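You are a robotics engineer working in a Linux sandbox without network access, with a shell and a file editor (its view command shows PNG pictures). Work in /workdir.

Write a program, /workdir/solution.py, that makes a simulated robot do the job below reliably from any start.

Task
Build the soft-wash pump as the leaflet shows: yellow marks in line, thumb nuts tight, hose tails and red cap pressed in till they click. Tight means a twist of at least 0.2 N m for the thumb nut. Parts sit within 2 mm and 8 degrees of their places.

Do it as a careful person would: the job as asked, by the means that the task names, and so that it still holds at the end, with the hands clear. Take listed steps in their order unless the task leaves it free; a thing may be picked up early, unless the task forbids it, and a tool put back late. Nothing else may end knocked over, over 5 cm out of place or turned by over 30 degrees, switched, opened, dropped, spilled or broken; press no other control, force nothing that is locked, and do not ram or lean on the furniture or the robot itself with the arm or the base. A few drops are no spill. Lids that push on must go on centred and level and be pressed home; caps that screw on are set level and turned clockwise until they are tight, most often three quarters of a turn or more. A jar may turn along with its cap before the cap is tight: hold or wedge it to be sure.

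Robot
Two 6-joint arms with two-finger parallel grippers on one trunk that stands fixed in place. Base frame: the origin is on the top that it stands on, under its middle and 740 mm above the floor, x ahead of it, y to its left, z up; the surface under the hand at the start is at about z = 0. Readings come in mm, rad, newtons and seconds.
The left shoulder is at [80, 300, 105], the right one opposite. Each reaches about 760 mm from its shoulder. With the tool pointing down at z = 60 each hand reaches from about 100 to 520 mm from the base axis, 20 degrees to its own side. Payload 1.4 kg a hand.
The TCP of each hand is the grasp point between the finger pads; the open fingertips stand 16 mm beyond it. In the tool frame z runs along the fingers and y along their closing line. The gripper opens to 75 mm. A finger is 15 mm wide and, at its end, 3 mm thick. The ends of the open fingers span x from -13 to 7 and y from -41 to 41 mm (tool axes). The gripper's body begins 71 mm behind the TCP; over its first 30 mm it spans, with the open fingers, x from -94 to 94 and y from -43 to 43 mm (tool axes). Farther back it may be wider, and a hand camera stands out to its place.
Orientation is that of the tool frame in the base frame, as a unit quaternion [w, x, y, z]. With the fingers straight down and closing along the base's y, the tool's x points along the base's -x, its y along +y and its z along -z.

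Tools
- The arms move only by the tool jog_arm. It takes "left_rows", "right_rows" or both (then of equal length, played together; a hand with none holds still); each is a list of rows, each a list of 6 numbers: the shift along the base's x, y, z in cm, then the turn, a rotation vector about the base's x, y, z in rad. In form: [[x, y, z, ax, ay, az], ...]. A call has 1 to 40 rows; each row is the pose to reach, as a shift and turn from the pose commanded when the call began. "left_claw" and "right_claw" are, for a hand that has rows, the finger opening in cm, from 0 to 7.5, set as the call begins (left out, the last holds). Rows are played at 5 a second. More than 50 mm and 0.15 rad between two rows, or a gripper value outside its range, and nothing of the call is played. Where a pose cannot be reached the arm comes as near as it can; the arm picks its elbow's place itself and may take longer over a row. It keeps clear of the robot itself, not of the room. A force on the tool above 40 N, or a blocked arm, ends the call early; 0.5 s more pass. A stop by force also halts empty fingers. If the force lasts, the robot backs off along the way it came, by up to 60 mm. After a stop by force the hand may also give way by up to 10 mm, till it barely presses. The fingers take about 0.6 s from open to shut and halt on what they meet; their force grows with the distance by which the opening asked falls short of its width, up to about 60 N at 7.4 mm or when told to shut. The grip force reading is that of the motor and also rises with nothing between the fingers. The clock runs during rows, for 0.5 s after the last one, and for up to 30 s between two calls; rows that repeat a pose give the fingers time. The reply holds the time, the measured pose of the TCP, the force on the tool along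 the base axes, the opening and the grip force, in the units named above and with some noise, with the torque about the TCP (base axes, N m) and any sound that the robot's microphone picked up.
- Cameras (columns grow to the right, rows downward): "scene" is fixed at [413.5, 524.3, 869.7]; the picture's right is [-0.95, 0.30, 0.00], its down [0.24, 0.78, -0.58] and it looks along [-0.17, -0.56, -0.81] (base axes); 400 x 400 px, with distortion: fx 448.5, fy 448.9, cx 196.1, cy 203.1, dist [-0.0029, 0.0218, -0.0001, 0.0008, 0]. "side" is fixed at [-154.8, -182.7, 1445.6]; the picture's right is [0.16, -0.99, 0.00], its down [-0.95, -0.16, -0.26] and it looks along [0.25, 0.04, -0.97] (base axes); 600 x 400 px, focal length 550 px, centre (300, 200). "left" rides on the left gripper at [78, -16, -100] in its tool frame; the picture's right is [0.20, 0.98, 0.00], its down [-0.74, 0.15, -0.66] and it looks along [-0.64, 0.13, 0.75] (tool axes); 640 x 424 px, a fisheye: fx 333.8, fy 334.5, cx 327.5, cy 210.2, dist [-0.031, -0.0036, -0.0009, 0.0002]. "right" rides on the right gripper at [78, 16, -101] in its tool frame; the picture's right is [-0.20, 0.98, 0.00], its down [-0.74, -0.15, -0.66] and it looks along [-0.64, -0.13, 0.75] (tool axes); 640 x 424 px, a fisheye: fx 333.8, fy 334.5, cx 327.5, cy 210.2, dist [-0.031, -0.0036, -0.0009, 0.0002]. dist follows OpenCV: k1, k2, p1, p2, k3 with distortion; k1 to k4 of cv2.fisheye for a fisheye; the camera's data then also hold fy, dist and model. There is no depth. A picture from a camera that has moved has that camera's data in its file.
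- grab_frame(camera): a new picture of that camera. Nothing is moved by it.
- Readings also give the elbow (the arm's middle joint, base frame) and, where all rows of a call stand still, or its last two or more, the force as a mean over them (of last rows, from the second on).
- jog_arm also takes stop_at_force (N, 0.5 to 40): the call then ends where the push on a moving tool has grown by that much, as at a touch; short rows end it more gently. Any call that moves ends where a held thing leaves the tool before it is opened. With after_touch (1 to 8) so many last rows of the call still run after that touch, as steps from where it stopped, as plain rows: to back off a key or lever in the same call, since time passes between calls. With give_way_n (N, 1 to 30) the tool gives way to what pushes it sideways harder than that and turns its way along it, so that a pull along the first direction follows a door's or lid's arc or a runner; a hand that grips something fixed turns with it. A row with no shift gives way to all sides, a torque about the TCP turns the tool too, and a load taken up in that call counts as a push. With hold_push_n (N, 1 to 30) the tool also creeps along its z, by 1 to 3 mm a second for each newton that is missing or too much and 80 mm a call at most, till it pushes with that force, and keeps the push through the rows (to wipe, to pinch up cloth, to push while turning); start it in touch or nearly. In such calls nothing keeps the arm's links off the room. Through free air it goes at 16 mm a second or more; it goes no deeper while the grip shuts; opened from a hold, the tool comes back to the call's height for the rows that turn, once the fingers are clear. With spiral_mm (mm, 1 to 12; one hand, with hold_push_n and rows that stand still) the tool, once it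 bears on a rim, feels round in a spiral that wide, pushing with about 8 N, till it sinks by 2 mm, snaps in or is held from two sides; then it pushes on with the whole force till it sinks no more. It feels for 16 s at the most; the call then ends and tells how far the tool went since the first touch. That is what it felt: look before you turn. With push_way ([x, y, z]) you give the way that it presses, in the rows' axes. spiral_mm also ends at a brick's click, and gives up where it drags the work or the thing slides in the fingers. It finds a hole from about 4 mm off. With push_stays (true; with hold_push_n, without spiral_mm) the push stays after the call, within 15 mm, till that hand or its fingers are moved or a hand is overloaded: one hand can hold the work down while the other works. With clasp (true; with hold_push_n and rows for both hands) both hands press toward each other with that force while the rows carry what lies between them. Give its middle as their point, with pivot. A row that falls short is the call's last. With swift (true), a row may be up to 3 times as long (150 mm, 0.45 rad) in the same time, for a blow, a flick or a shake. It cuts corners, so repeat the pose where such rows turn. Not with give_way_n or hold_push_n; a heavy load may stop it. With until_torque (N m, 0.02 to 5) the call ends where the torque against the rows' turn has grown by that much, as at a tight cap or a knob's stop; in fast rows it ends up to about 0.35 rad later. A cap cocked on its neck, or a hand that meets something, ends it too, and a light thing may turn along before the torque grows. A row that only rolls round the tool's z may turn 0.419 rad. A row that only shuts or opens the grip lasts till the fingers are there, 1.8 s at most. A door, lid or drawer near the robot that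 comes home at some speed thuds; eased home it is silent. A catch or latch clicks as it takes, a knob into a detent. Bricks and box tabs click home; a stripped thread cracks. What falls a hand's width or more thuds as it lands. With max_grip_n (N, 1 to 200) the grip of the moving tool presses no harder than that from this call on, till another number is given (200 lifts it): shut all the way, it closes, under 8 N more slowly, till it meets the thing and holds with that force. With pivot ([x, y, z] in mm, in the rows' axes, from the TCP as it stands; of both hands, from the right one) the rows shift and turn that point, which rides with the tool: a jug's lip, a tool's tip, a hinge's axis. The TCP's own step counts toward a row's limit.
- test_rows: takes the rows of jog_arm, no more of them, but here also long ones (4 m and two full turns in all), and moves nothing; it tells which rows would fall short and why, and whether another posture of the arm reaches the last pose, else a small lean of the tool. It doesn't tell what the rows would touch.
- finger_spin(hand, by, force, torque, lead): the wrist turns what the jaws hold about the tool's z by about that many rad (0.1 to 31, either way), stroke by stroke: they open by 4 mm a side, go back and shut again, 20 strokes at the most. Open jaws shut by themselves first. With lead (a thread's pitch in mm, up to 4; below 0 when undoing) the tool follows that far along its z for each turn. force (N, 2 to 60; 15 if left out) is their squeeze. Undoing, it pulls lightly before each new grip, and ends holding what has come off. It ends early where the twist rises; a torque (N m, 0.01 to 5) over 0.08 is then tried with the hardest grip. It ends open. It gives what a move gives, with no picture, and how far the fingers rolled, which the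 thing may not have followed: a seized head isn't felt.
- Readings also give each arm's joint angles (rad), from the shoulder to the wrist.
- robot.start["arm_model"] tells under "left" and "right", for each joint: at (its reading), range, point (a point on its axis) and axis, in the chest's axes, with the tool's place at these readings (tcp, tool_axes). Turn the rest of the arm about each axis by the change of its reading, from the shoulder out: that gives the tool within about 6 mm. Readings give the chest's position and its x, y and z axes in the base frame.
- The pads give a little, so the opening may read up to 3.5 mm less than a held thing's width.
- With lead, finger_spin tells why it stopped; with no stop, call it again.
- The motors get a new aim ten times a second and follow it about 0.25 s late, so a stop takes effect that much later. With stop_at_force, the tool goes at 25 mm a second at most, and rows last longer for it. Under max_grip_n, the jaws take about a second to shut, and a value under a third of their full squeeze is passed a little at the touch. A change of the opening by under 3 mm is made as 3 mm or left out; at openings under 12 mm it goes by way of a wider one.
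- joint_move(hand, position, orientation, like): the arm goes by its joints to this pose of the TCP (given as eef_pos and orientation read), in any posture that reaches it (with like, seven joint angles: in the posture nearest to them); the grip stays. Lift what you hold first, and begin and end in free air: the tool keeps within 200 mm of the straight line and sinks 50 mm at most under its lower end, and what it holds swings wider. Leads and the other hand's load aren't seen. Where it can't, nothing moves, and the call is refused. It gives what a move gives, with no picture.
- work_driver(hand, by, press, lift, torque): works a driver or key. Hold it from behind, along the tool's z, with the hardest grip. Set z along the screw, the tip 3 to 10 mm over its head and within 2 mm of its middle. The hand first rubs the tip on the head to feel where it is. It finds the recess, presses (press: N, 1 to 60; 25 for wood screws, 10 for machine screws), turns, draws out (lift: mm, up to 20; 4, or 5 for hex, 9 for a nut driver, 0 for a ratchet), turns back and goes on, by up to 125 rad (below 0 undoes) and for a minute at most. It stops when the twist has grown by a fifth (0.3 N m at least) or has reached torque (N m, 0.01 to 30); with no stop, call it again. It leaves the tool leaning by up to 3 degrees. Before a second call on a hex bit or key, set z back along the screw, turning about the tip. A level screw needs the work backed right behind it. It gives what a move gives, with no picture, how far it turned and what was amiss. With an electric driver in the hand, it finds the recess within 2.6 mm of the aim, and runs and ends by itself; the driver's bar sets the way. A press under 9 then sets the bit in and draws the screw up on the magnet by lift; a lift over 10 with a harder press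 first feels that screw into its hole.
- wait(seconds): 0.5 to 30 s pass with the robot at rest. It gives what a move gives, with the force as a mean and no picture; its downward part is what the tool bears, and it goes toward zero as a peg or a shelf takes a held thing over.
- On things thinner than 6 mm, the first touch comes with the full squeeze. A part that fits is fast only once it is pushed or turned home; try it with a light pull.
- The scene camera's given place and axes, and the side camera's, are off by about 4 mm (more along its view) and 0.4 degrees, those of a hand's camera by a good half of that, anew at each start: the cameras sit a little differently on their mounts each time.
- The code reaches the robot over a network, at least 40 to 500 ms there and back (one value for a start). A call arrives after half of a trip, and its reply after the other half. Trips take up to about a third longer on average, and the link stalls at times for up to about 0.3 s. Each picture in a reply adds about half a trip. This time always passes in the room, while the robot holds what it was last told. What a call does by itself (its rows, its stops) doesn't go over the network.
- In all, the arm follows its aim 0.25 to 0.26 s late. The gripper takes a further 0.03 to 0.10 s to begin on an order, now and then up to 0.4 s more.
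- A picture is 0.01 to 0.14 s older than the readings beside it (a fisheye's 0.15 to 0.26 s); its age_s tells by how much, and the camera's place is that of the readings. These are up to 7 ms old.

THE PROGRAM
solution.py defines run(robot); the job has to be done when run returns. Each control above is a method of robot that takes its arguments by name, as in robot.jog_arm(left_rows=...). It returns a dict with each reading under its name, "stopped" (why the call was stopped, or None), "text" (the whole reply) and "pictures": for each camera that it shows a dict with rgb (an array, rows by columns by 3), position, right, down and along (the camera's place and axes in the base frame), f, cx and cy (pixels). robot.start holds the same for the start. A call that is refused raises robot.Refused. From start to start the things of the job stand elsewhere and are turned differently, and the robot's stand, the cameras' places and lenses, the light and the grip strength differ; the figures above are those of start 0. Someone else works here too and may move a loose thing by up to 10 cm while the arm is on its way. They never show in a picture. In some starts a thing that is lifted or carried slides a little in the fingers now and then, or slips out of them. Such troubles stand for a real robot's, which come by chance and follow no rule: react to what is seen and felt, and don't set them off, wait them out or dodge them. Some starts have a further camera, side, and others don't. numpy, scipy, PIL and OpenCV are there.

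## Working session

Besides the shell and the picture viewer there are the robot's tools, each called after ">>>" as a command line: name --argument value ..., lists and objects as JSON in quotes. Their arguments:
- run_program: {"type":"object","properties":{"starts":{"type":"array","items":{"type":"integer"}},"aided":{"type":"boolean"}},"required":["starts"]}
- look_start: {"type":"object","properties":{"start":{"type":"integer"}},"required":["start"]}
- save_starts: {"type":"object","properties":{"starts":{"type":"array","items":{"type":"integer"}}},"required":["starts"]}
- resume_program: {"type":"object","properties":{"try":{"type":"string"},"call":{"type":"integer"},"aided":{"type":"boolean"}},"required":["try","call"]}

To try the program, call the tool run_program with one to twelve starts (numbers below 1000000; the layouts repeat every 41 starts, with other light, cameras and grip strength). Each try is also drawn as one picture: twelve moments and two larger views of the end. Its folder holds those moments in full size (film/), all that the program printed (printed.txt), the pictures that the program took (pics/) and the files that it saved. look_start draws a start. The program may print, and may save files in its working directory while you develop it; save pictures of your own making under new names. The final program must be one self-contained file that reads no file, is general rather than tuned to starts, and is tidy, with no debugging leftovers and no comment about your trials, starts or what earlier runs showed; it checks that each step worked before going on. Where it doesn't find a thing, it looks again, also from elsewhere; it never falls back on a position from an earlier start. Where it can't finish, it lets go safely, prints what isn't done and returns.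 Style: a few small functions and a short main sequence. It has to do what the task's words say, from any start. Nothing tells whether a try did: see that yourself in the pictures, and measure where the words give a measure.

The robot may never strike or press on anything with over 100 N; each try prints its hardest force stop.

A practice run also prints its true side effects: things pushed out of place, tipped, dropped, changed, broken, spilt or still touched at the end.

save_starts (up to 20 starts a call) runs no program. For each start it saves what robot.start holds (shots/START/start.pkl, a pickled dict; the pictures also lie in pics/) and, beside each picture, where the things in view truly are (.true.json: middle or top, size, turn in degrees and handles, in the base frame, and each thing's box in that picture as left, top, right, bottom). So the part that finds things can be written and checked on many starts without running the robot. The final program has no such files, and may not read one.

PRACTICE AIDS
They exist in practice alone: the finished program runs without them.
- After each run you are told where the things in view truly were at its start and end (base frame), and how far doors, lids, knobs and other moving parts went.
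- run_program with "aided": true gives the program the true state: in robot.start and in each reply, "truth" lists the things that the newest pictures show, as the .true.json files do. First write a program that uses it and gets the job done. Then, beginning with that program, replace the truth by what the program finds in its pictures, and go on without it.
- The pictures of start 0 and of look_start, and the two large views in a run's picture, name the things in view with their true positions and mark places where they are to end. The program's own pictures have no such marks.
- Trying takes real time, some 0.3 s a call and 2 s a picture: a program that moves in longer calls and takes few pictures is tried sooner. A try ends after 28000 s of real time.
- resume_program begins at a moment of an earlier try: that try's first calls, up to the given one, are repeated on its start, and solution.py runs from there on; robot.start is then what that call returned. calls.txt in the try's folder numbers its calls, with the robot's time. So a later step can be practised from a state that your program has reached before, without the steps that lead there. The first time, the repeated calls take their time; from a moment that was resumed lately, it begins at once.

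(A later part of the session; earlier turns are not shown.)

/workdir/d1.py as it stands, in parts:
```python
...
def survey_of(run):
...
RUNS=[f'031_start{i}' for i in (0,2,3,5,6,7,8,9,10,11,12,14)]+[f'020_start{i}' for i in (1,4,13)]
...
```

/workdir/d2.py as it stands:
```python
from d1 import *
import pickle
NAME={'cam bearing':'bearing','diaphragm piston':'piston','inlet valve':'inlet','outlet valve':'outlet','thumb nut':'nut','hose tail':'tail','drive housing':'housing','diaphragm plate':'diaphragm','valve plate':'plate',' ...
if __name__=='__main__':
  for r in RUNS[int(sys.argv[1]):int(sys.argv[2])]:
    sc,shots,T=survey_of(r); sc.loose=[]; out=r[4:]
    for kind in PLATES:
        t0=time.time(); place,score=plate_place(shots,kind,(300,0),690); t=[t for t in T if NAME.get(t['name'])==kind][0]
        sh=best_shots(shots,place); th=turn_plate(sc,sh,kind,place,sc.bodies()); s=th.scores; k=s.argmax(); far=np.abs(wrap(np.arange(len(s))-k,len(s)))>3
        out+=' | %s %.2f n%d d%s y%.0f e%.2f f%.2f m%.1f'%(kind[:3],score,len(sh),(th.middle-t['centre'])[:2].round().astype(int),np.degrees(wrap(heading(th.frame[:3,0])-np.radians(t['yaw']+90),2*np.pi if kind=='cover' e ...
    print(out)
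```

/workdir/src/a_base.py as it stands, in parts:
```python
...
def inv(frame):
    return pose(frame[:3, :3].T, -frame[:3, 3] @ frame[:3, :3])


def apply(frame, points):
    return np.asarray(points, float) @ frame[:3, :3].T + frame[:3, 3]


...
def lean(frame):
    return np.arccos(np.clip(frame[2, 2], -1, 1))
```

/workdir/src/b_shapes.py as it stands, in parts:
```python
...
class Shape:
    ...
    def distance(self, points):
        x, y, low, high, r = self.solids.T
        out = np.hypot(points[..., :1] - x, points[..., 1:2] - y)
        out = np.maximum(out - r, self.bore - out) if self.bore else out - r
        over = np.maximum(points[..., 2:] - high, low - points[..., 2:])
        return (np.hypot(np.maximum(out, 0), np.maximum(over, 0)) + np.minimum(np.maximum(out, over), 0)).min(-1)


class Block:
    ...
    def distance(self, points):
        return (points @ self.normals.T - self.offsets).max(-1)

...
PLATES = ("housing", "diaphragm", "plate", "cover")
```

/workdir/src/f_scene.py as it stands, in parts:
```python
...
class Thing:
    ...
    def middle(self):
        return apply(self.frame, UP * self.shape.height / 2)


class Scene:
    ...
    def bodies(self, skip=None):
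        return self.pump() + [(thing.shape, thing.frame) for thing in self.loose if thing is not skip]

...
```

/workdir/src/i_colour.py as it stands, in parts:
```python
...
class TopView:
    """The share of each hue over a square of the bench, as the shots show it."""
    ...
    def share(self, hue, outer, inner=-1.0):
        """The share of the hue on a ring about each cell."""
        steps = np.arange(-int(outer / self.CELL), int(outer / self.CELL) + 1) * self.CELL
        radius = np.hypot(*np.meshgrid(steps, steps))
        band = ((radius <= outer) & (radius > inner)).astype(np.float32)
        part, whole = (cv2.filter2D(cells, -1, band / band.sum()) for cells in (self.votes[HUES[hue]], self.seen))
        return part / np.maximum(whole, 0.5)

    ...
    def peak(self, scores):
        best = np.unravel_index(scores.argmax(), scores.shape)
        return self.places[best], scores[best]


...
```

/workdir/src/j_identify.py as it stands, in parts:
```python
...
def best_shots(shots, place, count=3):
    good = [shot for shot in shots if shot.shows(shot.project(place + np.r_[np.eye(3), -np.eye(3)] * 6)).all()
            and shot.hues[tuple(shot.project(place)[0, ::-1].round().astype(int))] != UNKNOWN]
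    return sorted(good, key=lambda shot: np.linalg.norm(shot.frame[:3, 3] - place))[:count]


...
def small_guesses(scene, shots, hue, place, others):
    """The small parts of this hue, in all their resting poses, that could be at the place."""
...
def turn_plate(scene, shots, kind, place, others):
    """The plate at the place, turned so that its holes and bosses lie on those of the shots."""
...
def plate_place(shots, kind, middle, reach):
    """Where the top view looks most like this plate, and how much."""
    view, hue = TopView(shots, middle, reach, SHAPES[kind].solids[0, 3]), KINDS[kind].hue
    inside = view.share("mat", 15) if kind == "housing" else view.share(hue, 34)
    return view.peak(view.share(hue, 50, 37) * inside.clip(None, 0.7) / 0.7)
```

```bash
cd /workdir && cat > d3.py <<'E'
from d2 import *
def peaks(view,scene,hue):
    scores=view.share(hue,14,9) if 0 else view.share(hue,16 if hue=='red' else 7)
    for t in scene.loose: scores[t.shape.distance(apply(inv(t.frame),view.places.reshape(-1,3))).reshape(scores.shape)<7]=0
    return scores
res=[]
for r in RUNS[int(sys.argv[1]):int(sys.argv[2])]:
    sc,shots,T=survey_of(r); sc.loose=[]; offs=[]
    for kind in PLATES:
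        place,score=plate_place(shots,kind,(300,0),690); th=turn_plate(sc,best_shots(shots,place),kind,place,sc.bodies()); sc.loose.append(th)
    view=TopView(shots,(300,0),690)
    for hue in ('red','brass','green','blue','grey'):
        scores=view.share(hue,16 if hue=='red' else 7)
        for n in range(12):
            for t in sc.loose:
                near=view.near(t.middle,t.shape.radius+30); P=view.places[near].copy(); P[:,2]=min(12,t.middle[2]); scores[near]*=t.shape.distance(apply(inv(t.frame),P))>(12 if t.kind in PLATES else 7)
            place,score=view.peak(scores)
            if score<0.3: break
            scores[view.near(place,12)]=0; sh=best_shots(shots,place)
            if not sh: continue
            G=small_guesses(sc,sh,hue,place,sc.bodies()); top=max(g.area for g in G)
            for g in G: g.merit=g.edges+g.area/max(top,50)*0.6
            G.sort(key=lambda g:-g.merit); b=G[0]
            t=min(T,key=lambda t:np.linalg.norm(np.subtract(t['centre'],b.middle)[:2])); d=np.linalg.norm(np.subtract(t['centre'],b.middle)[:2])
            ok=d<22 and NAME.get(t['name'])==b.kind and abs(np.degrees(lean(b.frame))-t['tilt'])<8
            alt=[g for g in G if g.kind!=b.kind or g.frame[:3,2]@b.frame[:3,2]<0.85][0]
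            f=lambda g:'%s %3.0f z%.0f e%.2f f%.2f a%.0f'%(g.kind,np.degrees(lean(g.frame)),g.middle[2],g.edges,g.fill,g.area)
            res.append((r,ok,score,b.kind,b.edges,b.fill,b.merit-alt.merit))
            if not ok or b.merit-alt.merit<0.1: print(r[4:],'OK ' if ok else 'BAD' if d<22 else ' ? ',b.middle[:2].round().astype(int),'s%.2f n%d'%(score,len(sh)),f(b),'|',f(alt),'m%.2f'%(b.merit-alt.merit),'' if ok or d>22 else (t['name'],t['tilt']))
            if b.fill>0.5: sc.loose.append(b)
    print(r,len(sc.loose))
pickle.dump(res,open('v/res%s.pkl'%sys.argv[1],'wb'))
E
export OMP_NUM_THREADS=1 OPENBLAS_NUM_THREADS=1; (python3 d3.py 0 8 > v/o1 & python3 d3.py 8 15 > v/o2; wait); cat v/o1 v/o2
```

```text
start0  ?  [ 211 -272] s0.94 n3 cap   0 z12 e0.87 f0.88 a778 | cap 180 z12 e0.86 f0.88 a778 m0.01 
start0 BAD [ 163 -193] s0.48 n3 bearing  90 z16 e0.62 f0.38 a-149 | bearing  90 z16 e0.51 f0.33 a-149 m0.11 ('cam bearing', 0)
start0  ?  [ 213 -271] s0.32 n3 cap  90 z16 e0.42 f0.85 a473 | cap  90 z16 e0.36 f0.86 a473 m0.05 
start0  ?  [ 208 -269] s0.30 n3 bearing  90 z16 e0.75 f0.89 a605 | bearing  90 z16 e0.61 f0.92 a616 m0.13 
start0 BAD [ 287 -479] s0.95 n3 nut  90 z13 e0.57 f0.76 a424 | nut   0 z16 e0.57 f0.71 a364 m0.09 ('diaphragm piston', 0)
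start0 BAD [ 104 -234] s0.77 n2 nut  71 z17 e0.55 f0.60 a319 | nut 180 z22 e0.56 f0.59 a306 m0.02 ('thumb nut', 90)
start0  ?  [ 174 -393] s1.00 n3 tail  98 z8 e0.65 f0.95 a518 | tail  98 z8 e0.55 f0.98 a485 m0.14 
start0  ?  [ 287 -414] s1.00 n3 tail  98 z23 e0.38 f0.56 a101 | tail  98 z23 e0.29 f0.33 a97 m0.12 
start0  ?  [ 283 -371] s1.00 n1 tail  98 z23 e0.30 f1.00 a392 | tail  98 z23 e0.28 f1.00 a400 m0.01 
start0  ?  [ 287 -307] s1.00 n1 tail  98 z23 e0.31 f1.00 a258 | piston  90 z24 e0.25 f1.00 a252 m0.07 
start0  ?  [ 296 -256] s1.00 n2 piston  90 z24 e0.36 f0.99 a222 | tail  98 z23 e0.27 f0.94 a257 m0.00 
start0  ?  [297 -69] s1.00 n1 piston   0 z8 e0.54 f0.92 a195 | piston  90 z9 e0.55 f0.93 a192 m0.01 
start0  ?  [ 294 -170] s1.00 n3 piston  90 z9 e0.61 f0.81 a153 | piston 180 z8 e0.58 f0.82 a157 m0.01 
031_start0 24
start2  ?  [ 226 -363] s0.98 n3 cap 180 z12 e0.80 f0.92 a861 | cap   0 z12 e0.78 f0.92 a861 m0.02 
start2 BAD [255  81] s0.36 n3 nut   0 z16 e0.70 f0.77 a341 | nut 180 z16 e0.63 f0.75 a379 m0.01 ('thumb nut', 90)
start2  ?  [ 307 -145] s1.00 n1 tail  98 z23 e0.45 f0.97 a359 | tail  98 z23 e0.42 f0.78 a350 m0.04 
start2  ?  [ 295 -303] s1.00 n3 tail  98 z23 e0.47 f0.90 a333 | tail  98 z23 e0.38 f0.93 a319 m0.12 
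start2  ?  [ 305 -296] s1.00 n1 tail  98 z23 e0.48 f0.95 a587 | tail  98 z23 e0.31 f0.98 a599 m0.16 
start2  ?  [ 297 -257] s1.00 n2 tail  98 z23 e0.36 f0.94 a313 | tail  98 z23 e0.34 f1.00 a313 m0.02 
start2  ?  [ 292 -138] s1.00 n3 piston 180 z23 e0.62 f0.83 a190 | piston  90 z24 e0.63 f0.99 a171 m0.04 
start2  ?  [297 -65] s1.00 n3 piston 180 z8 e0.74 f0.89 a173 | piston  90 z9 e0.73 f0.83 a170 m0.02 
031_start2 22
start3  ?  [ 538 -164] s0.97 n3 cap   0 z12 e0.74 f0.88 a819 | cap 180 z12 e0.73 f0.87 a819 m0.01 
start3  ?  [ 536 -166] s0.43 n3 cap  90 z16 e0.49 f0.85 a808 | cap  90 z16 e0.48 f0.87 a799 m0.02 
start3  ?  [ 541 -164] s0.42 n3 cap  90 z16 e0.39 f0.86 a585 | cap  90 z16 e0.37 f0.85 a576 m0.03 
start3 BAD [ 290 -261] s0.37 n3 bearing  90 z16 e0.58 f0.36 a-136 | bearing  90 z16 e0.57 f0.32 a-136 m0.01 ('cam bearing', 0)
start3  ?  [ 534 -167] s0.32 n3 cap  90 z16 e0.44 f0.88 a566 | bearing  90 z16 e0.39 f0.96 a581 m0.04 
start3  ?  [ 538 -167] s0.30 n3 cap  90 z16 e0.35 f0.85 a566 | bearing   0 z6 e0.00 f0.93 a815 m0.16 
start3  ?  [ 185 -123] s1.00 n3 tail  98 z8 e0.68 f0.97 a576 | tail  98 z8 e0.57 f0.94 a535 m0.15 
start3  ?  [295 -56] s1.00 n2 tail  98 z23 e0.39 f0.93 a295 | tail  98 z23 e0.37 f0.97 a288 m0.03 
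start3  ?  [ 304 -221] s1.00 n3 piston  90 z24 e0.55 f0.79 a187 | tail  98 z23 e0.35 f0.87 a220 m0.11 
start3  ?  [ 298 -215] s1.00 n1 tail  98 z23 e0.44 f0.78 a348 | piston  90 z24 e0.44 f1.00 a299 m0.08 
start3  ?  [299  35] s1.00 n3 piston 180 z8 e0.69 f0.87 a161 | piston  90 z9 e0.60 f0.82 a161 m0.10 
031_start3 24
start5 OK  [ 262 -146] s0.98 n3 cap   0 z12 e0.73 f0.94 a935 | cap 180 z12 e0.72 f0.94 a935 m0.01 
start5 BAD [227  -8] s0.54 n3 bearing  90 z16 e0.67 f0.40 a-83 | bearing  90 z16 e0.67 f0.40 a-83 m0.00 ('cam bearing', 0)
start5 BAD [ 269 -148] s0.40 n3 cap  90 z16 e0.52 f0.79 a527 | cap  90 z16 e0.50 f0.79 a527 m0.03 ('pressure cap', 0)
start5 BAD [ 266 -148] s0.34 n3 cap  90 z16 e0.69 f0.80 a453 | cap  90 z16 e0.41 f0.86 a453 m0.29 ('pressure cap', 0)
start5 BAD [ 469 -269] s0.51 n3 nut 180 z16 e0.55 f0.64 a294 | nut  71 z11 e0.54 f0.55 a268 m0.06 ('thumb nut', 90)
start5 BAD [ 195 -142] s0.38 n3 nut  71 z11 e0.51 f0.51 a118 | nut 180 z16 e0.53 f0.48 a92 m0.08 ('thumb nut', 90)
start5 OK  [123  97] s1.00 n3 piston   0 z8 e0.69 f0.98 a302 | piston 180 z8 e0.61 f0.97 a293 m0.09 
start5 OK  [237  48] s1.00 n3 piston   0 z8 e0.82 f1.00 a305 | piston 180 z8 e0.75 f1.00 a294 m0.09 
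start5  ?  [ 299 -206] s1.00 n3 tail  98 z23 e0.43 f0.92 a260 | tail  98 z23 e0.35 f0.90 a273 m0.05 
start5  ?  [ 302 -157] s1.00 n1 tail  98 z23 e0.37 f0.83 a152 | piston  90 z24 e0.32 f1.00 a147 m0.07 
start5  ?  [301 -59] s1.00 n1 tail  98 z23 e0.39 f1.00 a314 | tail  98 z23 e0.34 f1.00 a321 m0.04 
start5  ?  [308  34] s1.00 n1 piston 180 z8 e0.69 f0.99 a134 | piston   0 z8 e0.68 f0.98 a134 m0.01 
start5  ?  [ 302 -211] s1.00 n3 tail  98 z23 e0.46 f0.81 a252 | piston  90 z24 e0.47 f0.87 a217 m0.07 
start5  ?  [304 -60] s1.00 n1 tail  98 z23 e0.55 f0.80 a400 | tail  98 z23 e0.51 f0.98 a379 m0.07 
start5  ?  [312 133] s1.00 n1 piston 180 z8 e0.63 f1.00 a192 | piston   0 z8 e0.58 f1.00 a192 m0.05 
start5  ?  [305 -56] s1.00 n2 tail  98 z23 e0.54 f0.71 a209 | piston 180 z23 e0.56 f0.95 a185 m0.06 
031_start5 27
start6  ?  [ 258 -151] s1.00 n3 cap   0 z12 e0.67 f0.94 a887 | cap 180 z12 e0.64 f0.94 a887 m0.03 
start6 BAD [240 -64] s0.55 n3 bearing  90 z16 e0.55 f0.39 a-90 | bearing  90 z16 e0.53 f0.37 a-90 m0.02 ('cam bearing', 0)
start6  ?  [ 261 -156] s0.36 n1 cap   0 z27 e0.50 f0.87 a593 | cap 180 z27 e0.47 f0.88 a593 m0.03 
start6 BAD [ 458 -134] s0.86 n3 nut  71 z11 e0.66 f0.64 a292 | nut 180 z16 e0.43 f0.63 a278 m0.25 ('thumb nut', 90)
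start6 BAD [ 578 -195] s0.53 n3 nut  71 z11 e0.73 f0.81 a457 | nut  71 z11 e0.54 f0.71 a474 m0.17 ('thumb nut', 90)
start6 OK  [176  82] s1.00 n3 piston   0 z8 e0.61 f0.90 a301 | piston 180 z8 e0.60 f0.96 a265 m0.08 
start6 OK  [288   0] s1.00 n3 piston   0 z8 e0.57 f0.99 a326 | piston  90 z9 e0.52 f0.90 a314 m0.07 
start6  ?  [296 -62] s1.00 n1 tail  98 z23 e0.35 f1.00 a335 | tail  98 z23 e0.35 f1.00 a323 m0.02 
start6  ?  [ 303 -217] s1.00 n3 tail  98 z23 e0.47 f0.65 a322 | piston  90 z24 e0.51 f0.79 a249 m0.09 
start6  ?  [ 298 -207] s1.00 n1 tail  98 z23 e0.45 f0.75 a384 | piston  90 z24 e0.51 f1.00 a274 m0.11 
start6  ?  [ 296 -105] s1.00 n1 tail  98 z23 e0.38 f1.00 a458 | tail  98 z23 e0.34 f0.97 a429 m0.08 
start6  ?  [296 -50] s1.00 n1 piston  90 z24 e0.79 f1.00 a269 | tail  98 z23 e0.52 f0.91 a326 m0.16 
start6  ?  [296  36] s1.00 n3 piston 180 z8 e0.64 f0.81 a178 | piston   0 z8 e0.62 f0.80 a177 m0.03 
031_start6 25
start7  ?  [ 259 -150] s0.98 n3 cap 180 z12 e0.76 f0.96 a858 | cap   0 z12 e0.75 f0.96 a858 m0.01 
start7  ?  [ 259 -146] s0.81 n1 cap 180 z27 e0.63 f0.95 a838 | cap   0 z27 e0.61 f0.95 a838 m0.02 
start7 BAD [179 162] s0.58 n3 bearing  90 z16 e0.51 f0.48 a13 | bearing  90 z16 e0.51 f0.49 a13 m0.00 ('cam bearing', 0)
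start7  ?  [ 264 -145] s0.55 n2 cap  90 z31 e0.59 f0.99 a783 | cap  90 z31 e0.57 f0.99 a783 m0.03 
start7  ?  [ 261 -153] s0.32 n3 cap  90 z16 e0.58 f0.85 a576 | cap  90 z16 e0.54 f0.86 a576 m0.04 
start7 BAD [180 162] s0.31 n3 bearing  90 z16 e0.51 f0.48 a2 | bearing  90 z16 e0.48 f0.49 a2 m0.03 ('cam bearing', 0)
start7 BAD [ 523 -187] s0.40 n3 nut  71 z11 e0.52 f0.73 a329 | nut 180 z16 e0.52 f0.66 a285 m0.07 ('thumb nut', 90)
start7  ?  [ 303 -222] s1.00 n2 tail  98 z23 e0.38 f0.96 a378 | tail  98 z23 e0.31 f1.00 a365 m0.08 
start7  ?  [ 286 -203] s1.00 n2 tail  98 z23 e0.37 f0.53 a298 | tail  98 z23 e0.34 f0.54 a278 m0.07 
start7  ?  [ 294 -181] s1.00 n2 tail  98 z23 e0.32 f1.00 a402 | tail  98 z23 e0.28 f0.99 a397 m0.04 
start7  ?  [ 290 -158] s1.00 n1 tail  98 z23 e0.40 f1.00 a483 | tail  98 z23 e0.27 f1.00 a504 m0.11 
start7  ?  [ 287 -121] s1.00 n1 tail  98 z23 e0.32 f1.00 a569 | tail  98 z23 e0.32 f1.00 a570 m0.00 
start7  ?  [ 293 -125] s1.00 n1 tail  98 z23 e0.43 f1.00 a523 | piston  90 z24 e0.57 f1.00 a281 m0.13 
start7  ?  [ 288 -109] s1.00 n1 tail  98 z23 e0.32 f1.00 a463 | tail  98 z23 e0.33 f1.00 a430 m0.03 
start7  ?  [304 -47] s1.00 n1 tail  98 z23 e0.37 f1.00 a453 | piston  90 z24 e0.54 f0.81 a320 m0.01 
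start7  ?  [297  30] s1.00 n3 piston   0 z8 e0.61 f0.95 a187 | piston 180 z8 e0.59 f0.92 a187 m0.02 
start7  ?  [ 299 -221] s1.00 n1 tail  98 z23 e0.50 f1.00 a536 | tail  98 z23 e0.34 f1.00 a570 m0.12 
031_start7 27
start8 BAD [111 -29] s0.94 n3 cap 180 z12 e0.86 f0.83 a723 | cap   0 z12 e0.85 f0.83 a723 m0.01 ('pressure cap', 0)
start8 BAD [257 144] s0.44 n3 bearing  90 z16 e0.63 f0.35 a-151 | bearing  90 z16 e0.60 f0.33 a-151 m0.03 ('cam bearing', 0)
start8 BAD [110 -29] s0.41 n3 bearing  90 z16 e0.55 f0.88 a545 | cap  90 z16 e0.50 f0.83 a515 m0.08 ('pressure cap', 0)
start8 BAD [111 -28] s0.37 n3 cap  90 z16 e0.31 f0.84 a418 | bearing   0 z6 e0.00 f0.88 a615 m0.12 ('pressure cap', 0)
start8 BAD [113 -32] s0.36 n3 cap  90 z16 e0.42 f0.80 a652 | cap  90 z16 e0.41 f0.80 a652 m0.00 ('pressure cap', 0)
start8 OK  [ 189 -297] s1.00 n3 tail  98 z8 e0.63 f0.98 a554 | tail  98 z8 e0.63 f0.80 a480 m0.07 
start8  ?  [ 302 -312] s1.00 n2 tail  98 z23 e0.42 f0.86 a372 | tail  98 z23 e0.37 f0.76 a369 m0.05 
start8  ?  [ 302 -256] s1.00 n1 tail  98 z23 e0.32 f0.99 a361 | piston  90 z24 e0.37 f1.00 a283 m0.07 
start8  ?  [ 316 -236] s1.00 n1 tail  98 z23 e0.56 f1.00 a441 | piston   0 z23 e0.56 f1.00 a296 m0.20 
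start8  ?  [302 -66] s1.00 n3 piston 180 z8 e0.69 f0.85 a162 | piston   0 z8 e0.64 f0.85 a161 m0.06 
start8  ?  [301  42] s1.00 n3 piston 180 z8 e0.59 f0.62 a126 | piston  90 z9 e0.51 f0.71 a122 m0.10 
start8  ?  [ 303 -310] s1.00 n1 tail  98 z23 e0.43 f0.95 a465 | tail  98 z23 e0.38 f1.00 a469 m0.05 
start8  ?  [ 304 -310] s1.00 n2 piston  90 z24 e0.67 f1.00 a280 | tail  98 z23 e0.50 f0.81 a362 m0.04 
031_start8 24
start9  ?  [244 189] s0.77 n3 cap   0 z12 e0.78 f0.80 a602 | cap 180 z12 e0.74 f0.80 a602 m0.04 
start9 BAD [182 200] s0.61 n3 bearing  90 z16 e0.52 f0.47 a-18 | bearing  90 z16 e0.49 f0.43 a-18 m0.03 ('cam bearing', 0)
start9 BAD [182 200] s0.35 n3 bearing  90 z16 e0.53 f0.47 a-9 | bearing  90 z16 e0.47 f0.44 a-9 m0.06 ('cam bearing', 0)
start9  ?  [245 187] s0.35 n3 cap  90 z16 e0.50 f0.72 a420 | cap  90 z16 e0.48 f0.74 a420 m0.03 
start9 BAD [182 200] s0.33 n3 bearing  90 z16 e0.52 f0.47 a3 | bearing  90 z16 e0.49 f0.43 a3 m0.03 ('cam bearing', 0)
start9 BAD [182 200] s0.32 n3 bearing  90 z16 e0.52 f0.47 a-22 | bearing  90 z16 e0.49 f0.43 a-22 m0.03 ('cam bearing', 0)
start9 BAD [91 75] s0.30 n3 nut  71 z11 e0.62 f0.72 a496 | nut 180 z16 e0.52 f0.66 a382 m0.23 ('thumb nut', 90)
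start9  ?  [ 287 -105] s1.00 n3 tail  98 z23 e0.40 f0.98 a330 | tail  98 z23 e0.33 f0.99 a327 m0.07 
start9  ?  [ 288 -107] s1.00 n1 tail  98 z23 e0.49 f1.00 a523 | piston  90 z24 e0.40 f0.99 a327 m0.30 
start9  ?  [290  40] s1.00 n1 tail  98 z23 e0.42 f1.00 a369 | tail  98 z23 e0.37 f1.00 a384 m0.02 
start9  ?  [292 133] s1.00 n3 piston 180 z8 e0.66 f0.87 a184 | piston   0 z8 e0.60 f0.93 a183 m0.07 
start9  ?  [293 237] s1.00 n1 piston 180 z8 e0.67 f0.97 a185 | piston  90 z9 e0.62 f0.84 a183 m0.05 
start9  ?  [ 288 -118] s1.00 n3 piston  90 z24 e0.52 f0.94 a248 | tail  98 z23 e0.31 f0.83 a353 m0.03 
start9  ?  [289  38] s1.00 n1 piston  90 z24 e0.75 f1.00 a298 | piston   0 z23 e0.56 f1.00 a294 m0.20 
start9  ?  [ 299 -108] s1.00 n1 tail  98 z23 e0.30 f1.00 a547 | piston  90 z24 e0.45 f1.00 a323 m0.09 
031_start9 23
start10  ?  [106  38] s0.97 n3 cap 180 z12 e0.93 f0.87 a771 | cap   0 z12 e0.92 f0.87 a771 m0.00 
start10  ?  [108  39] s0.38 n2 cap  90 z16 e0.46 f0.92 a593 | cap  90 z16 e0.45 f0.93 a593 m0.01 
start10  ?  [102  34] s0.36 n2 bearing  90 z16 e0.45 f0.92 a584 | cap  90 z16 e0.42 f0.84 a592 m0.03 
start10 BAD [ 227 -127] s0.35 n3 bearing  90 z16 e0.66 f0.32 a-181 | bearing  90 z16 e0.65 f0.35 a-181 m0.01 ('cam bearing', 0)
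start10 BAD [486  10] s0.32 n3 nut  71 z11 e0.57 f0.64 a335 | nut 180 z16 e0.49 f0.56 a216 m0.27 ('thumb nut', 90)
start10  ?  [451 560] s0.33 n2 outlet   0 z8 e0.62 f0.93 a210 | outlet  90 z8 e0.56 f0.90 a213 m0.05 
start10  ?  [302  21] s1.00 n1 tail  98 z23 e0.34 f0.99 a480 | tail  98 z23 e0.31 f1.00 a466 m0.04 
start10  ?  [298  42] s1.00 n1 tail  98 z23 e0.59 f1.00 a435 | piston  90 z24 e0.68 f0.97 a286 m0.12 
start10  ?  [299  47] s1.00 n2 tail  98 z23 e0.62 f0.73 a131 | tail  98 z23 e0.53 f0.67 a126 m0.11 
start10  ?  [299 148] s1.00 n3 tail  98 z8 e0.63 f0.72 a194 | tail  98 z8 e0.58 f0.74 a192 m0.06 
start10  ?  [ 314 -118] s1.00 n1 tail  98 z23 e0.43 f0.86 a158 | tail  98 z23 e0.39 f0.76 a158 m0.04 
start10  ?  [302 243] s1.00 n1 piston   0 z8 e0.66 f0.79 a145 | piston 180 z8 e0.63 f0.76 a145 m0.03 
start10  ?  [297  13] s1.00 n1 tail  98 z23 e0.54 f0.68 a486 | tail  98 z23 e0.37 f1.00 a453 m0.21 
start10 OK  [310  93] s1.00 n3 piston   0 z8 e0.82 f0.99 a306 | piston 180 z8 e0.75 f1.00 a293 m0.09 
start10  ?  [311  13] s1.00 n1 tail  98 z23 e0.34 f1.00 a499 | tail  98 z23 e0.35 f1.00 a467 m0.02 
031_start10 25
start11  ?  [ 349 -336] s0.99 n3 cap 180 z12 e0.79 f0.96 a851 | cap   0 z12 e0.77 f0.96 a851 m0.02 
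start11 BAD [308 205] s0.47 n3 bearing  90 z16 e0.66 f0.42 a-62 | bearing  90 z16 e0.59 f0.43 a-62 m0.07 ('cam bearing', 0)
start11 BAD [298 -18] s0.79 n3 nut 180 z31 e0.52 f0.61 a71 | nut  71 z26 e0.58 f0.43 a56 m0.06 ('thumb nut', 90)
start11 BAD [ 477 -321] s0.35 n3 nut 180 z16 e0.61 f0.72 a380 | nut  71 z11 e0.58 f0.67 a327 m0.11 ('thumb nut', 90)
start11 BAD [ 81 -77] s0.33 n3 nut  71 z11 e0.62 f0.59 a245 | nut 180 z16 e0.54 f0.53 a251 m0.07 ('thumb nut', 90)
start11  ?  [236 -99] s1.00 n3 tail  98 z8 e0.70 f0.93 a485 | tail  98 z8 e0.61 f0.81 a426 m0.17 
start11  ?  [ 314 -220] s1.00 n1 tail  98 z23 e0.52 f1.00 a323 | piston  90 z24 e0.52 f0.84 a278 m0.09 
start11  ?  [306 -44] s1.00 n1 tail  98 z23 e0.32 f0.90 a224 | tail  98 z23 e0.29 f0.84 a220 m0.03 
start11  ?  [304 142] s1.00 n3 piston   0 z8 e0.64 f0.86 a180 | piston 180 z8 e0.61 f0.89 a184 m0.02 
031_start11 21
start12  ?  [478  75] s0.96 n3 cap   0 z12 e0.91 f0.94 a900 | cap 180 z12 e0.91 f0.93 a900 m0.00 
start12 BAD [ 432 -179] s0.60 n3 bearing  90 z16 e0.57 f0.51 a37 | bearing  90 z16 e0.52 f0.47 a37 m0.05 ('cam bearing', 0)
start12  ?  [477  78] s0.38 n3 cap  90 z16 e0.45 f0.87 a623 | cap  90 z16 e0.43 f0.93 a623 m0.02 
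start12  ?  [478  75] s0.32 n3 cap  90 z16 e0.63 f0.82 a468 | cap  90 z16 e0.40 f0.87 a477 m0.22 
start12 BAD [541 -86] s0.96 n3 nut  71 z11 e0.61 f0.86 a551 | nut   0 z16 e0.49 f0.78 a403 m0.28 ('thumb nut', 90)
start12 BAD [213 129] s0.34 n3 nut  71 z11 e0.61 f0.65 a283 | nut 180 z16 e0.63 f0.66 a256 m0.04 ('thumb nut', 90)
start12 OK  [172 -34] s1.00 n3 piston   0 z8 e0.54 f0.96 a301 | piston 180 z8 e0.52 f0.97 a285 m0.06 
start12 OK  [ 179 -150] s1.00 n3 piston   0 z8 e0.57 f1.00 a330 | piston  90 z9 e0.51 f0.97 a311 m0.09 
start12  ?  [ 299 -108] s1.00 n3 tail  98 z23 e0.39 f0.94 a262 | tail  98 z23 e0.37 f0.89 a265 m0.01 
start12  ?  [297  43] s1.00 n2 tail  98 z23 e0.35 f0.66 a123 | tail  98 z23 e0.41 f0.62 a101 m0.05 
start12  ?  [304 236] s1.00 n1 piston   0 z8 e0.75 f0.93 a140 | piston 180 z8 e0.69 f0.95 a140 m0.06 
start12  ?  [303 134] s1.00 n3 piston 180 z8 e0.61 f0.88 a160 | piston  90 z9 e0.59 f0.83 a154 m0.04 
start12  ?  [ 299 -107] s1.00 n3 tail  98 z23 e0.50 f0.91 a261 | piston  90 z24 e0.59 f0.98 a217 m0.01 
start12  ?  [ 317 -102] s1.00 n1 tail  98 z23 e0.57 f0.88 a244 | tail  98 z23 e0.49 f0.80 a238 m0.09 
start12  ?  [324  91] s1.00 n3 tail  98 z8 e0.71 f0.99 a498 | tail  98 z8 e0.53 f0.88 a476 m0.21 
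start12 BAD [364  43] s1.00 n1 piston   0 z23 e0.89 f1.00 a200 | piston 180 z23 e0.75 f1.00 a198 m0.14 ('hose tail', 0)
031_start12 27
start14  ?  [ 243 -336] s0.98 n3 cap   0 z12 e0.82 f0.90 a875 | cap 180 z12 e0.81 f0.90 a875 m0.01 
start14 BAD [ 471 -175] s0.64 n3 bearing  90 z16 e0.60 f0.61 a60 | bearing  90 z16 e0.49 f0.60 a60 m0.11 ('cam bearing', 0)
start14 BAD [ 473 -174] s0.38 n3 bearing  90 z16 e0.63 f0.51 a56 | bearing  90 z16 e0.56 f0.49 a56 m0.07 ('cam bearing', 0)
start14 BAD [ 472 -171] s0.32 n3 bearing  90 z16 e0.60 f0.52 a53 | bearing   0 z6 e0.83 f0.52 a26 m0.02 ('cam bearing', 0)
start14  ?  [ -17 -380] s1.00 n1 tail  98 z8 e0.57 f0.69 a191 | piston  90 z9 e0.53 f0.62 a194 m0.03 
start14  ?  [   4 -374] s1.00 n1 tail   0 z21 e0.40 f0.63 a175 | piston   0 z8 e0.34 f0.63 a191 m0.01 
start14  ?  [ 319 -317] s1.00 n1 tail  98 z23 e0.46 f1.00 a319 | tail  98 z23 e0.35 f1.00 a319 m0.11 
start14  ?  [ 309 -253] s1.00 n1 tail  98 z23 e0.49 f0.99 a324 | tail  98 z23 e0.41 f1.00 a322 m0.08 
start14  ?  [ 313 -405] s1.00 n1 tail  98 z23 e0.44 f0.94 a538 | tail  98 z23 e0.39 f0.95 a524 m0.06 
start14  ?  [ 320 -386] s1.00 n1 tail  98 z23 e0.34 f1.00 a559 | tail  98 z23 e0.39 f1.00 a464 m0.05 
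start14  ?  [ 313 -166] s1.00 n3 piston 180 z8 e0.60 f0.91 a151 | piston  90 z9 e0.60 f0.88 a145 m0.02 
031_start14 24
start1  ?  [ 168 -519] s0.99 n2 cap 180 z12 e0.74 f0.96 a888 | cap   0 z12 e0.71 f0.96 a888 m0.03 
start1 BAD [ 173 -396] s0.42 n3 bearing  90 z16 e0.65 f0.38 a-132 | bearing  90 z16 e0.55 f0.33 a-132 m0.10 ('cam bearing', 0)
start1 BAD [ 483 -564] s0.39 n3 nut  71 z11 e0.52 f0.77 a455 | nut   0 z16 e0.49 f0.69 a357 m0.14 ('thumb nut', 90)
start1 BAD [  95 -455] s0.31 n2 nut  71 z11 e0.59 f0.65 a372 | nut 180 z16 e0.49 f0.71 a402 m0.05 ('thumb nut', 90)
start1  ?  [ 285 -434] s1.00 n1 tail  98 z23 e0.29 f1.00 a312 | tail  98 z23 e0.30 f1.00 a300 m0.02 
start1  ?  [ 285 -362] s1.00 n1 tail  98 z23 e0.38 f1.00 a429 | tail  98 z23 e0.27 f1.00 a418 m0.13 
start1  ?  [ 286 -504] s1.00 n2 tail  98 z23 e0.31 f0.82 a216 | tail  98 z23 e0.33 f0.81 a201 m0.02 
start1  ?  [ 287 -475] s1.00 n1 piston  90 z24 e0.33 f0.43 a200 | tail  98 z23 e0.21 f0.99 a224 m0.05 
start1  ?  [ 308 -347] s1.00 n3 tail  98 z23 e0.35 f0.93 a376 | tail  98 z23 e0.31 f0.95 a381 m0.03 
start1  ?  [ 295 -502] s1.00 n1 piston 180 z23 e0.85 f1.00 a290 | piston  90 z24 e0.64 f1.00 a293 m0.21 
start1  ?  [ 285 -433] s1.00 n1 tail  98 z23 e0.51 f0.99 a308 | tail  98 z23 e0.48 f1.00 a307 m0.03 
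start1  ?  [ 296 -350] s1.00 n2 tail  98 z23 e0.49 f0.90 a446 | piston  90 z24 e0.46 f1.00 a296 m0.24 
start1  ?  [ 295 -269] s1.00 n3 piston 180 z8 e0.56 f0.85 a196 | piston  90 z9 e0.56 f0.94 a193 m0.01 
start1  ?  [ 299 -162] s1.00 n1 piston   0 z8 e0.65 f0.96 a217 | piston 180 z8 e0.57 f0.98 a217 m0.08 
start1  ?  [ 295 -507] s1.00 n1 tail  98 z23 e0.37 f1.00 a424 | tail  98 z23 e0.30 f0.94 a400 m0.11 
020_start1 24
start4  ?  [228 219] s0.98 n3 cap   0 z12 e0.81 f0.91 a838 | cap 180 z12 e0.79 f0.91 a838 m0.01 
start4 BAD [245  97] s0.56 n3 bearing  90 z16 e0.60 f0.46 a23 | bearing  90 z16 e0.57 f0.49 a23 m0.04 ('cam bearing', 0)
start4  ?  [228 220] s0.32 n3 cap  90 z16 e0.42 f0.92 a583 | cap  90 z16 e0.41 f0.92 a583 m0.01 
start4 BAD [244  96] s0.30 n3 bearing  90 z16 e0.61 f0.47 a20 | bearing  90 z16 e0.56 f0.48 a20 m0.04 ('cam bearing', 0)
start4 BAD [ 507 -130] s0.53 n3 nut  71 z11 e0.57 f0.68 a364 | nut 180 z16 e0.48 f0.67 a377 m0.07 ('thumb nut', 90)
start4 BAD [163 169] s0.43 n3 nut 180 z16 e0.48 f0.56 a204 | nut  71 z11 e0.37 f0.58 a186 m0.16 ('thumb nut', 90)
start4  ?  [115  -6] s1.00 n3 tail  98 z8 e0.77 f0.98 a548 | tail  98 z8 e0.58 f0.85 a478 m0.26 
start4 OK  [148 222] s1.00 n3 piston   0 z8 e0.59 f1.00 a328 | piston 180 z8 e0.59 f1.00 a304 m0.04 
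start4  ?  [ 304 -118] s1.00 n1 tail  98 z23 e0.44 f0.99 a455 | tail  98 z23 e0.47 f1.00 a411 m0.03 
start4  ?  [299  51] s1.00 n1 tail  98 z23 e0.39 f0.76 a382 | tail  98 z23 e0.23 f0.82 a351 m0.21 
start4  ?  [306 129] s1.00 n2 piston  90 z9 e0.55 f0.83 a171 | piston 180 z8 e0.53 f0.93 a176 m0.00 
start4  ?  [298  35] s1.00 n1 tail  98 z23 e0.46 f1.00 a368 | piston  90 z24 e0.58 f1.00 a277 m0.02 
start4  ?  [298  44] s1.00 n1 tail  98 z23 e0.37 f0.96 a388 | tail  98 z23 e0.41 f0.98 a355 m0.01 
start4  ?  [309 235] s1.00 n1 piston 180 z8 e0.59 f0.97 a195 | piston  90 z9 e0.56 f0.70 a194 m0.03 
start4  ?  [371  52] s1.00 n1 tail  98 z23 e0.29 f1.00 a219 | piston   0 z23 e0.35 f1.00 a187 m0.02 
020_start4 25
start13  ?  [ 219 -358] s0.96 n3 cap   0 z12 e0.76 f0.82 a702 | cap 180 z12 e0.75 f0.82 a702 m0.01 
start13 BAD [240 -19] s0.55 n3 bearing  90 z16 e0.66 f0.46 a-49 | bearing  90 z16 e0.59 f0.43 a-49 m0.07 ('cam bearing', 0)
start13  ?  [ 216 -356] s0.33 n3 bearing  90 z16 e0.41 f0.90 a560 | cap  90 z16 e0.39 f0.83 a548 m0.03 
start13 BAD [241 -17] s0.30 n3 bearing  90 z16 e0.67 f0.45 a-20 | bearing  90 z16 e0.61 f0.46 a-20 m0.06 ('cam bearing', 0)
start13 OK  [118 -28] s1.00 n3 piston   0 z8 e0.59 f0.93 a297 | piston 180 z8 e0.56 f0.94 a269 m0.09 
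start13 OK  [ 127 -148] s1.00 n3 piston   0 z8 e0.61 f0.94 a297 | piston 180 z8 e0.61 f0.93 a269 m0.06 
start13 OK  [ 239 -253] s1.00 n3 tail  98 z8 e0.63 f0.94 a546 | tail  98 z8 e0.58 f0.87 a526 m0.06 
start13  ?  [ 296 -154] s1.00 n2 tail  98 z23 e0.39 f0.94 a533 | tail  98 z23 e0.39 f0.94 a517 m0.02 
start13  ?  [297  44] s1.00 n2 piston   0 z8 e0.66 f0.94 a186 | piston  90 z9 e0.58 f0.80 a184 m0.09 
start13  ?  [ 303 -315] s1.00 n3 piston  90 z24 e0.53 f0.99 a237 | tail  98 z23 e0.39 f0.71 a268 m0.07 
start13  ?  [ 302 -303] s1.00 n3 tail  98 z23 e0.46 f0.98 a250 | tail  98 z23 e0.40 f0.75 a268 m0.03 
start13  ?  [ 303 -244] s1.00 n1 tail  98 z23 e0.48 f1.00 a368 | tail  98 z23 e0.42 f1.00 a368 m0.06 
start13  ?  [298 -66] s1.00 n3 piston   0 z8 e0.64 f0.83 a169 | piston 180 z8 e0.59 f0.87 a170 m0.05 
start13  ?  [ 305 -153] s1.00 n2 tail  98 z23 e0.35 f1.00 a530 | tail  98 z23 e0.29 f1.00 a523 m0.06 
start13  ?  [ 307 -256] s1.00 n1 piston   0 z23 e0.61 f1.00 a281 | piston  90 z24 e0.56 f1.00 a280 m0.05 
020_start13 25
```

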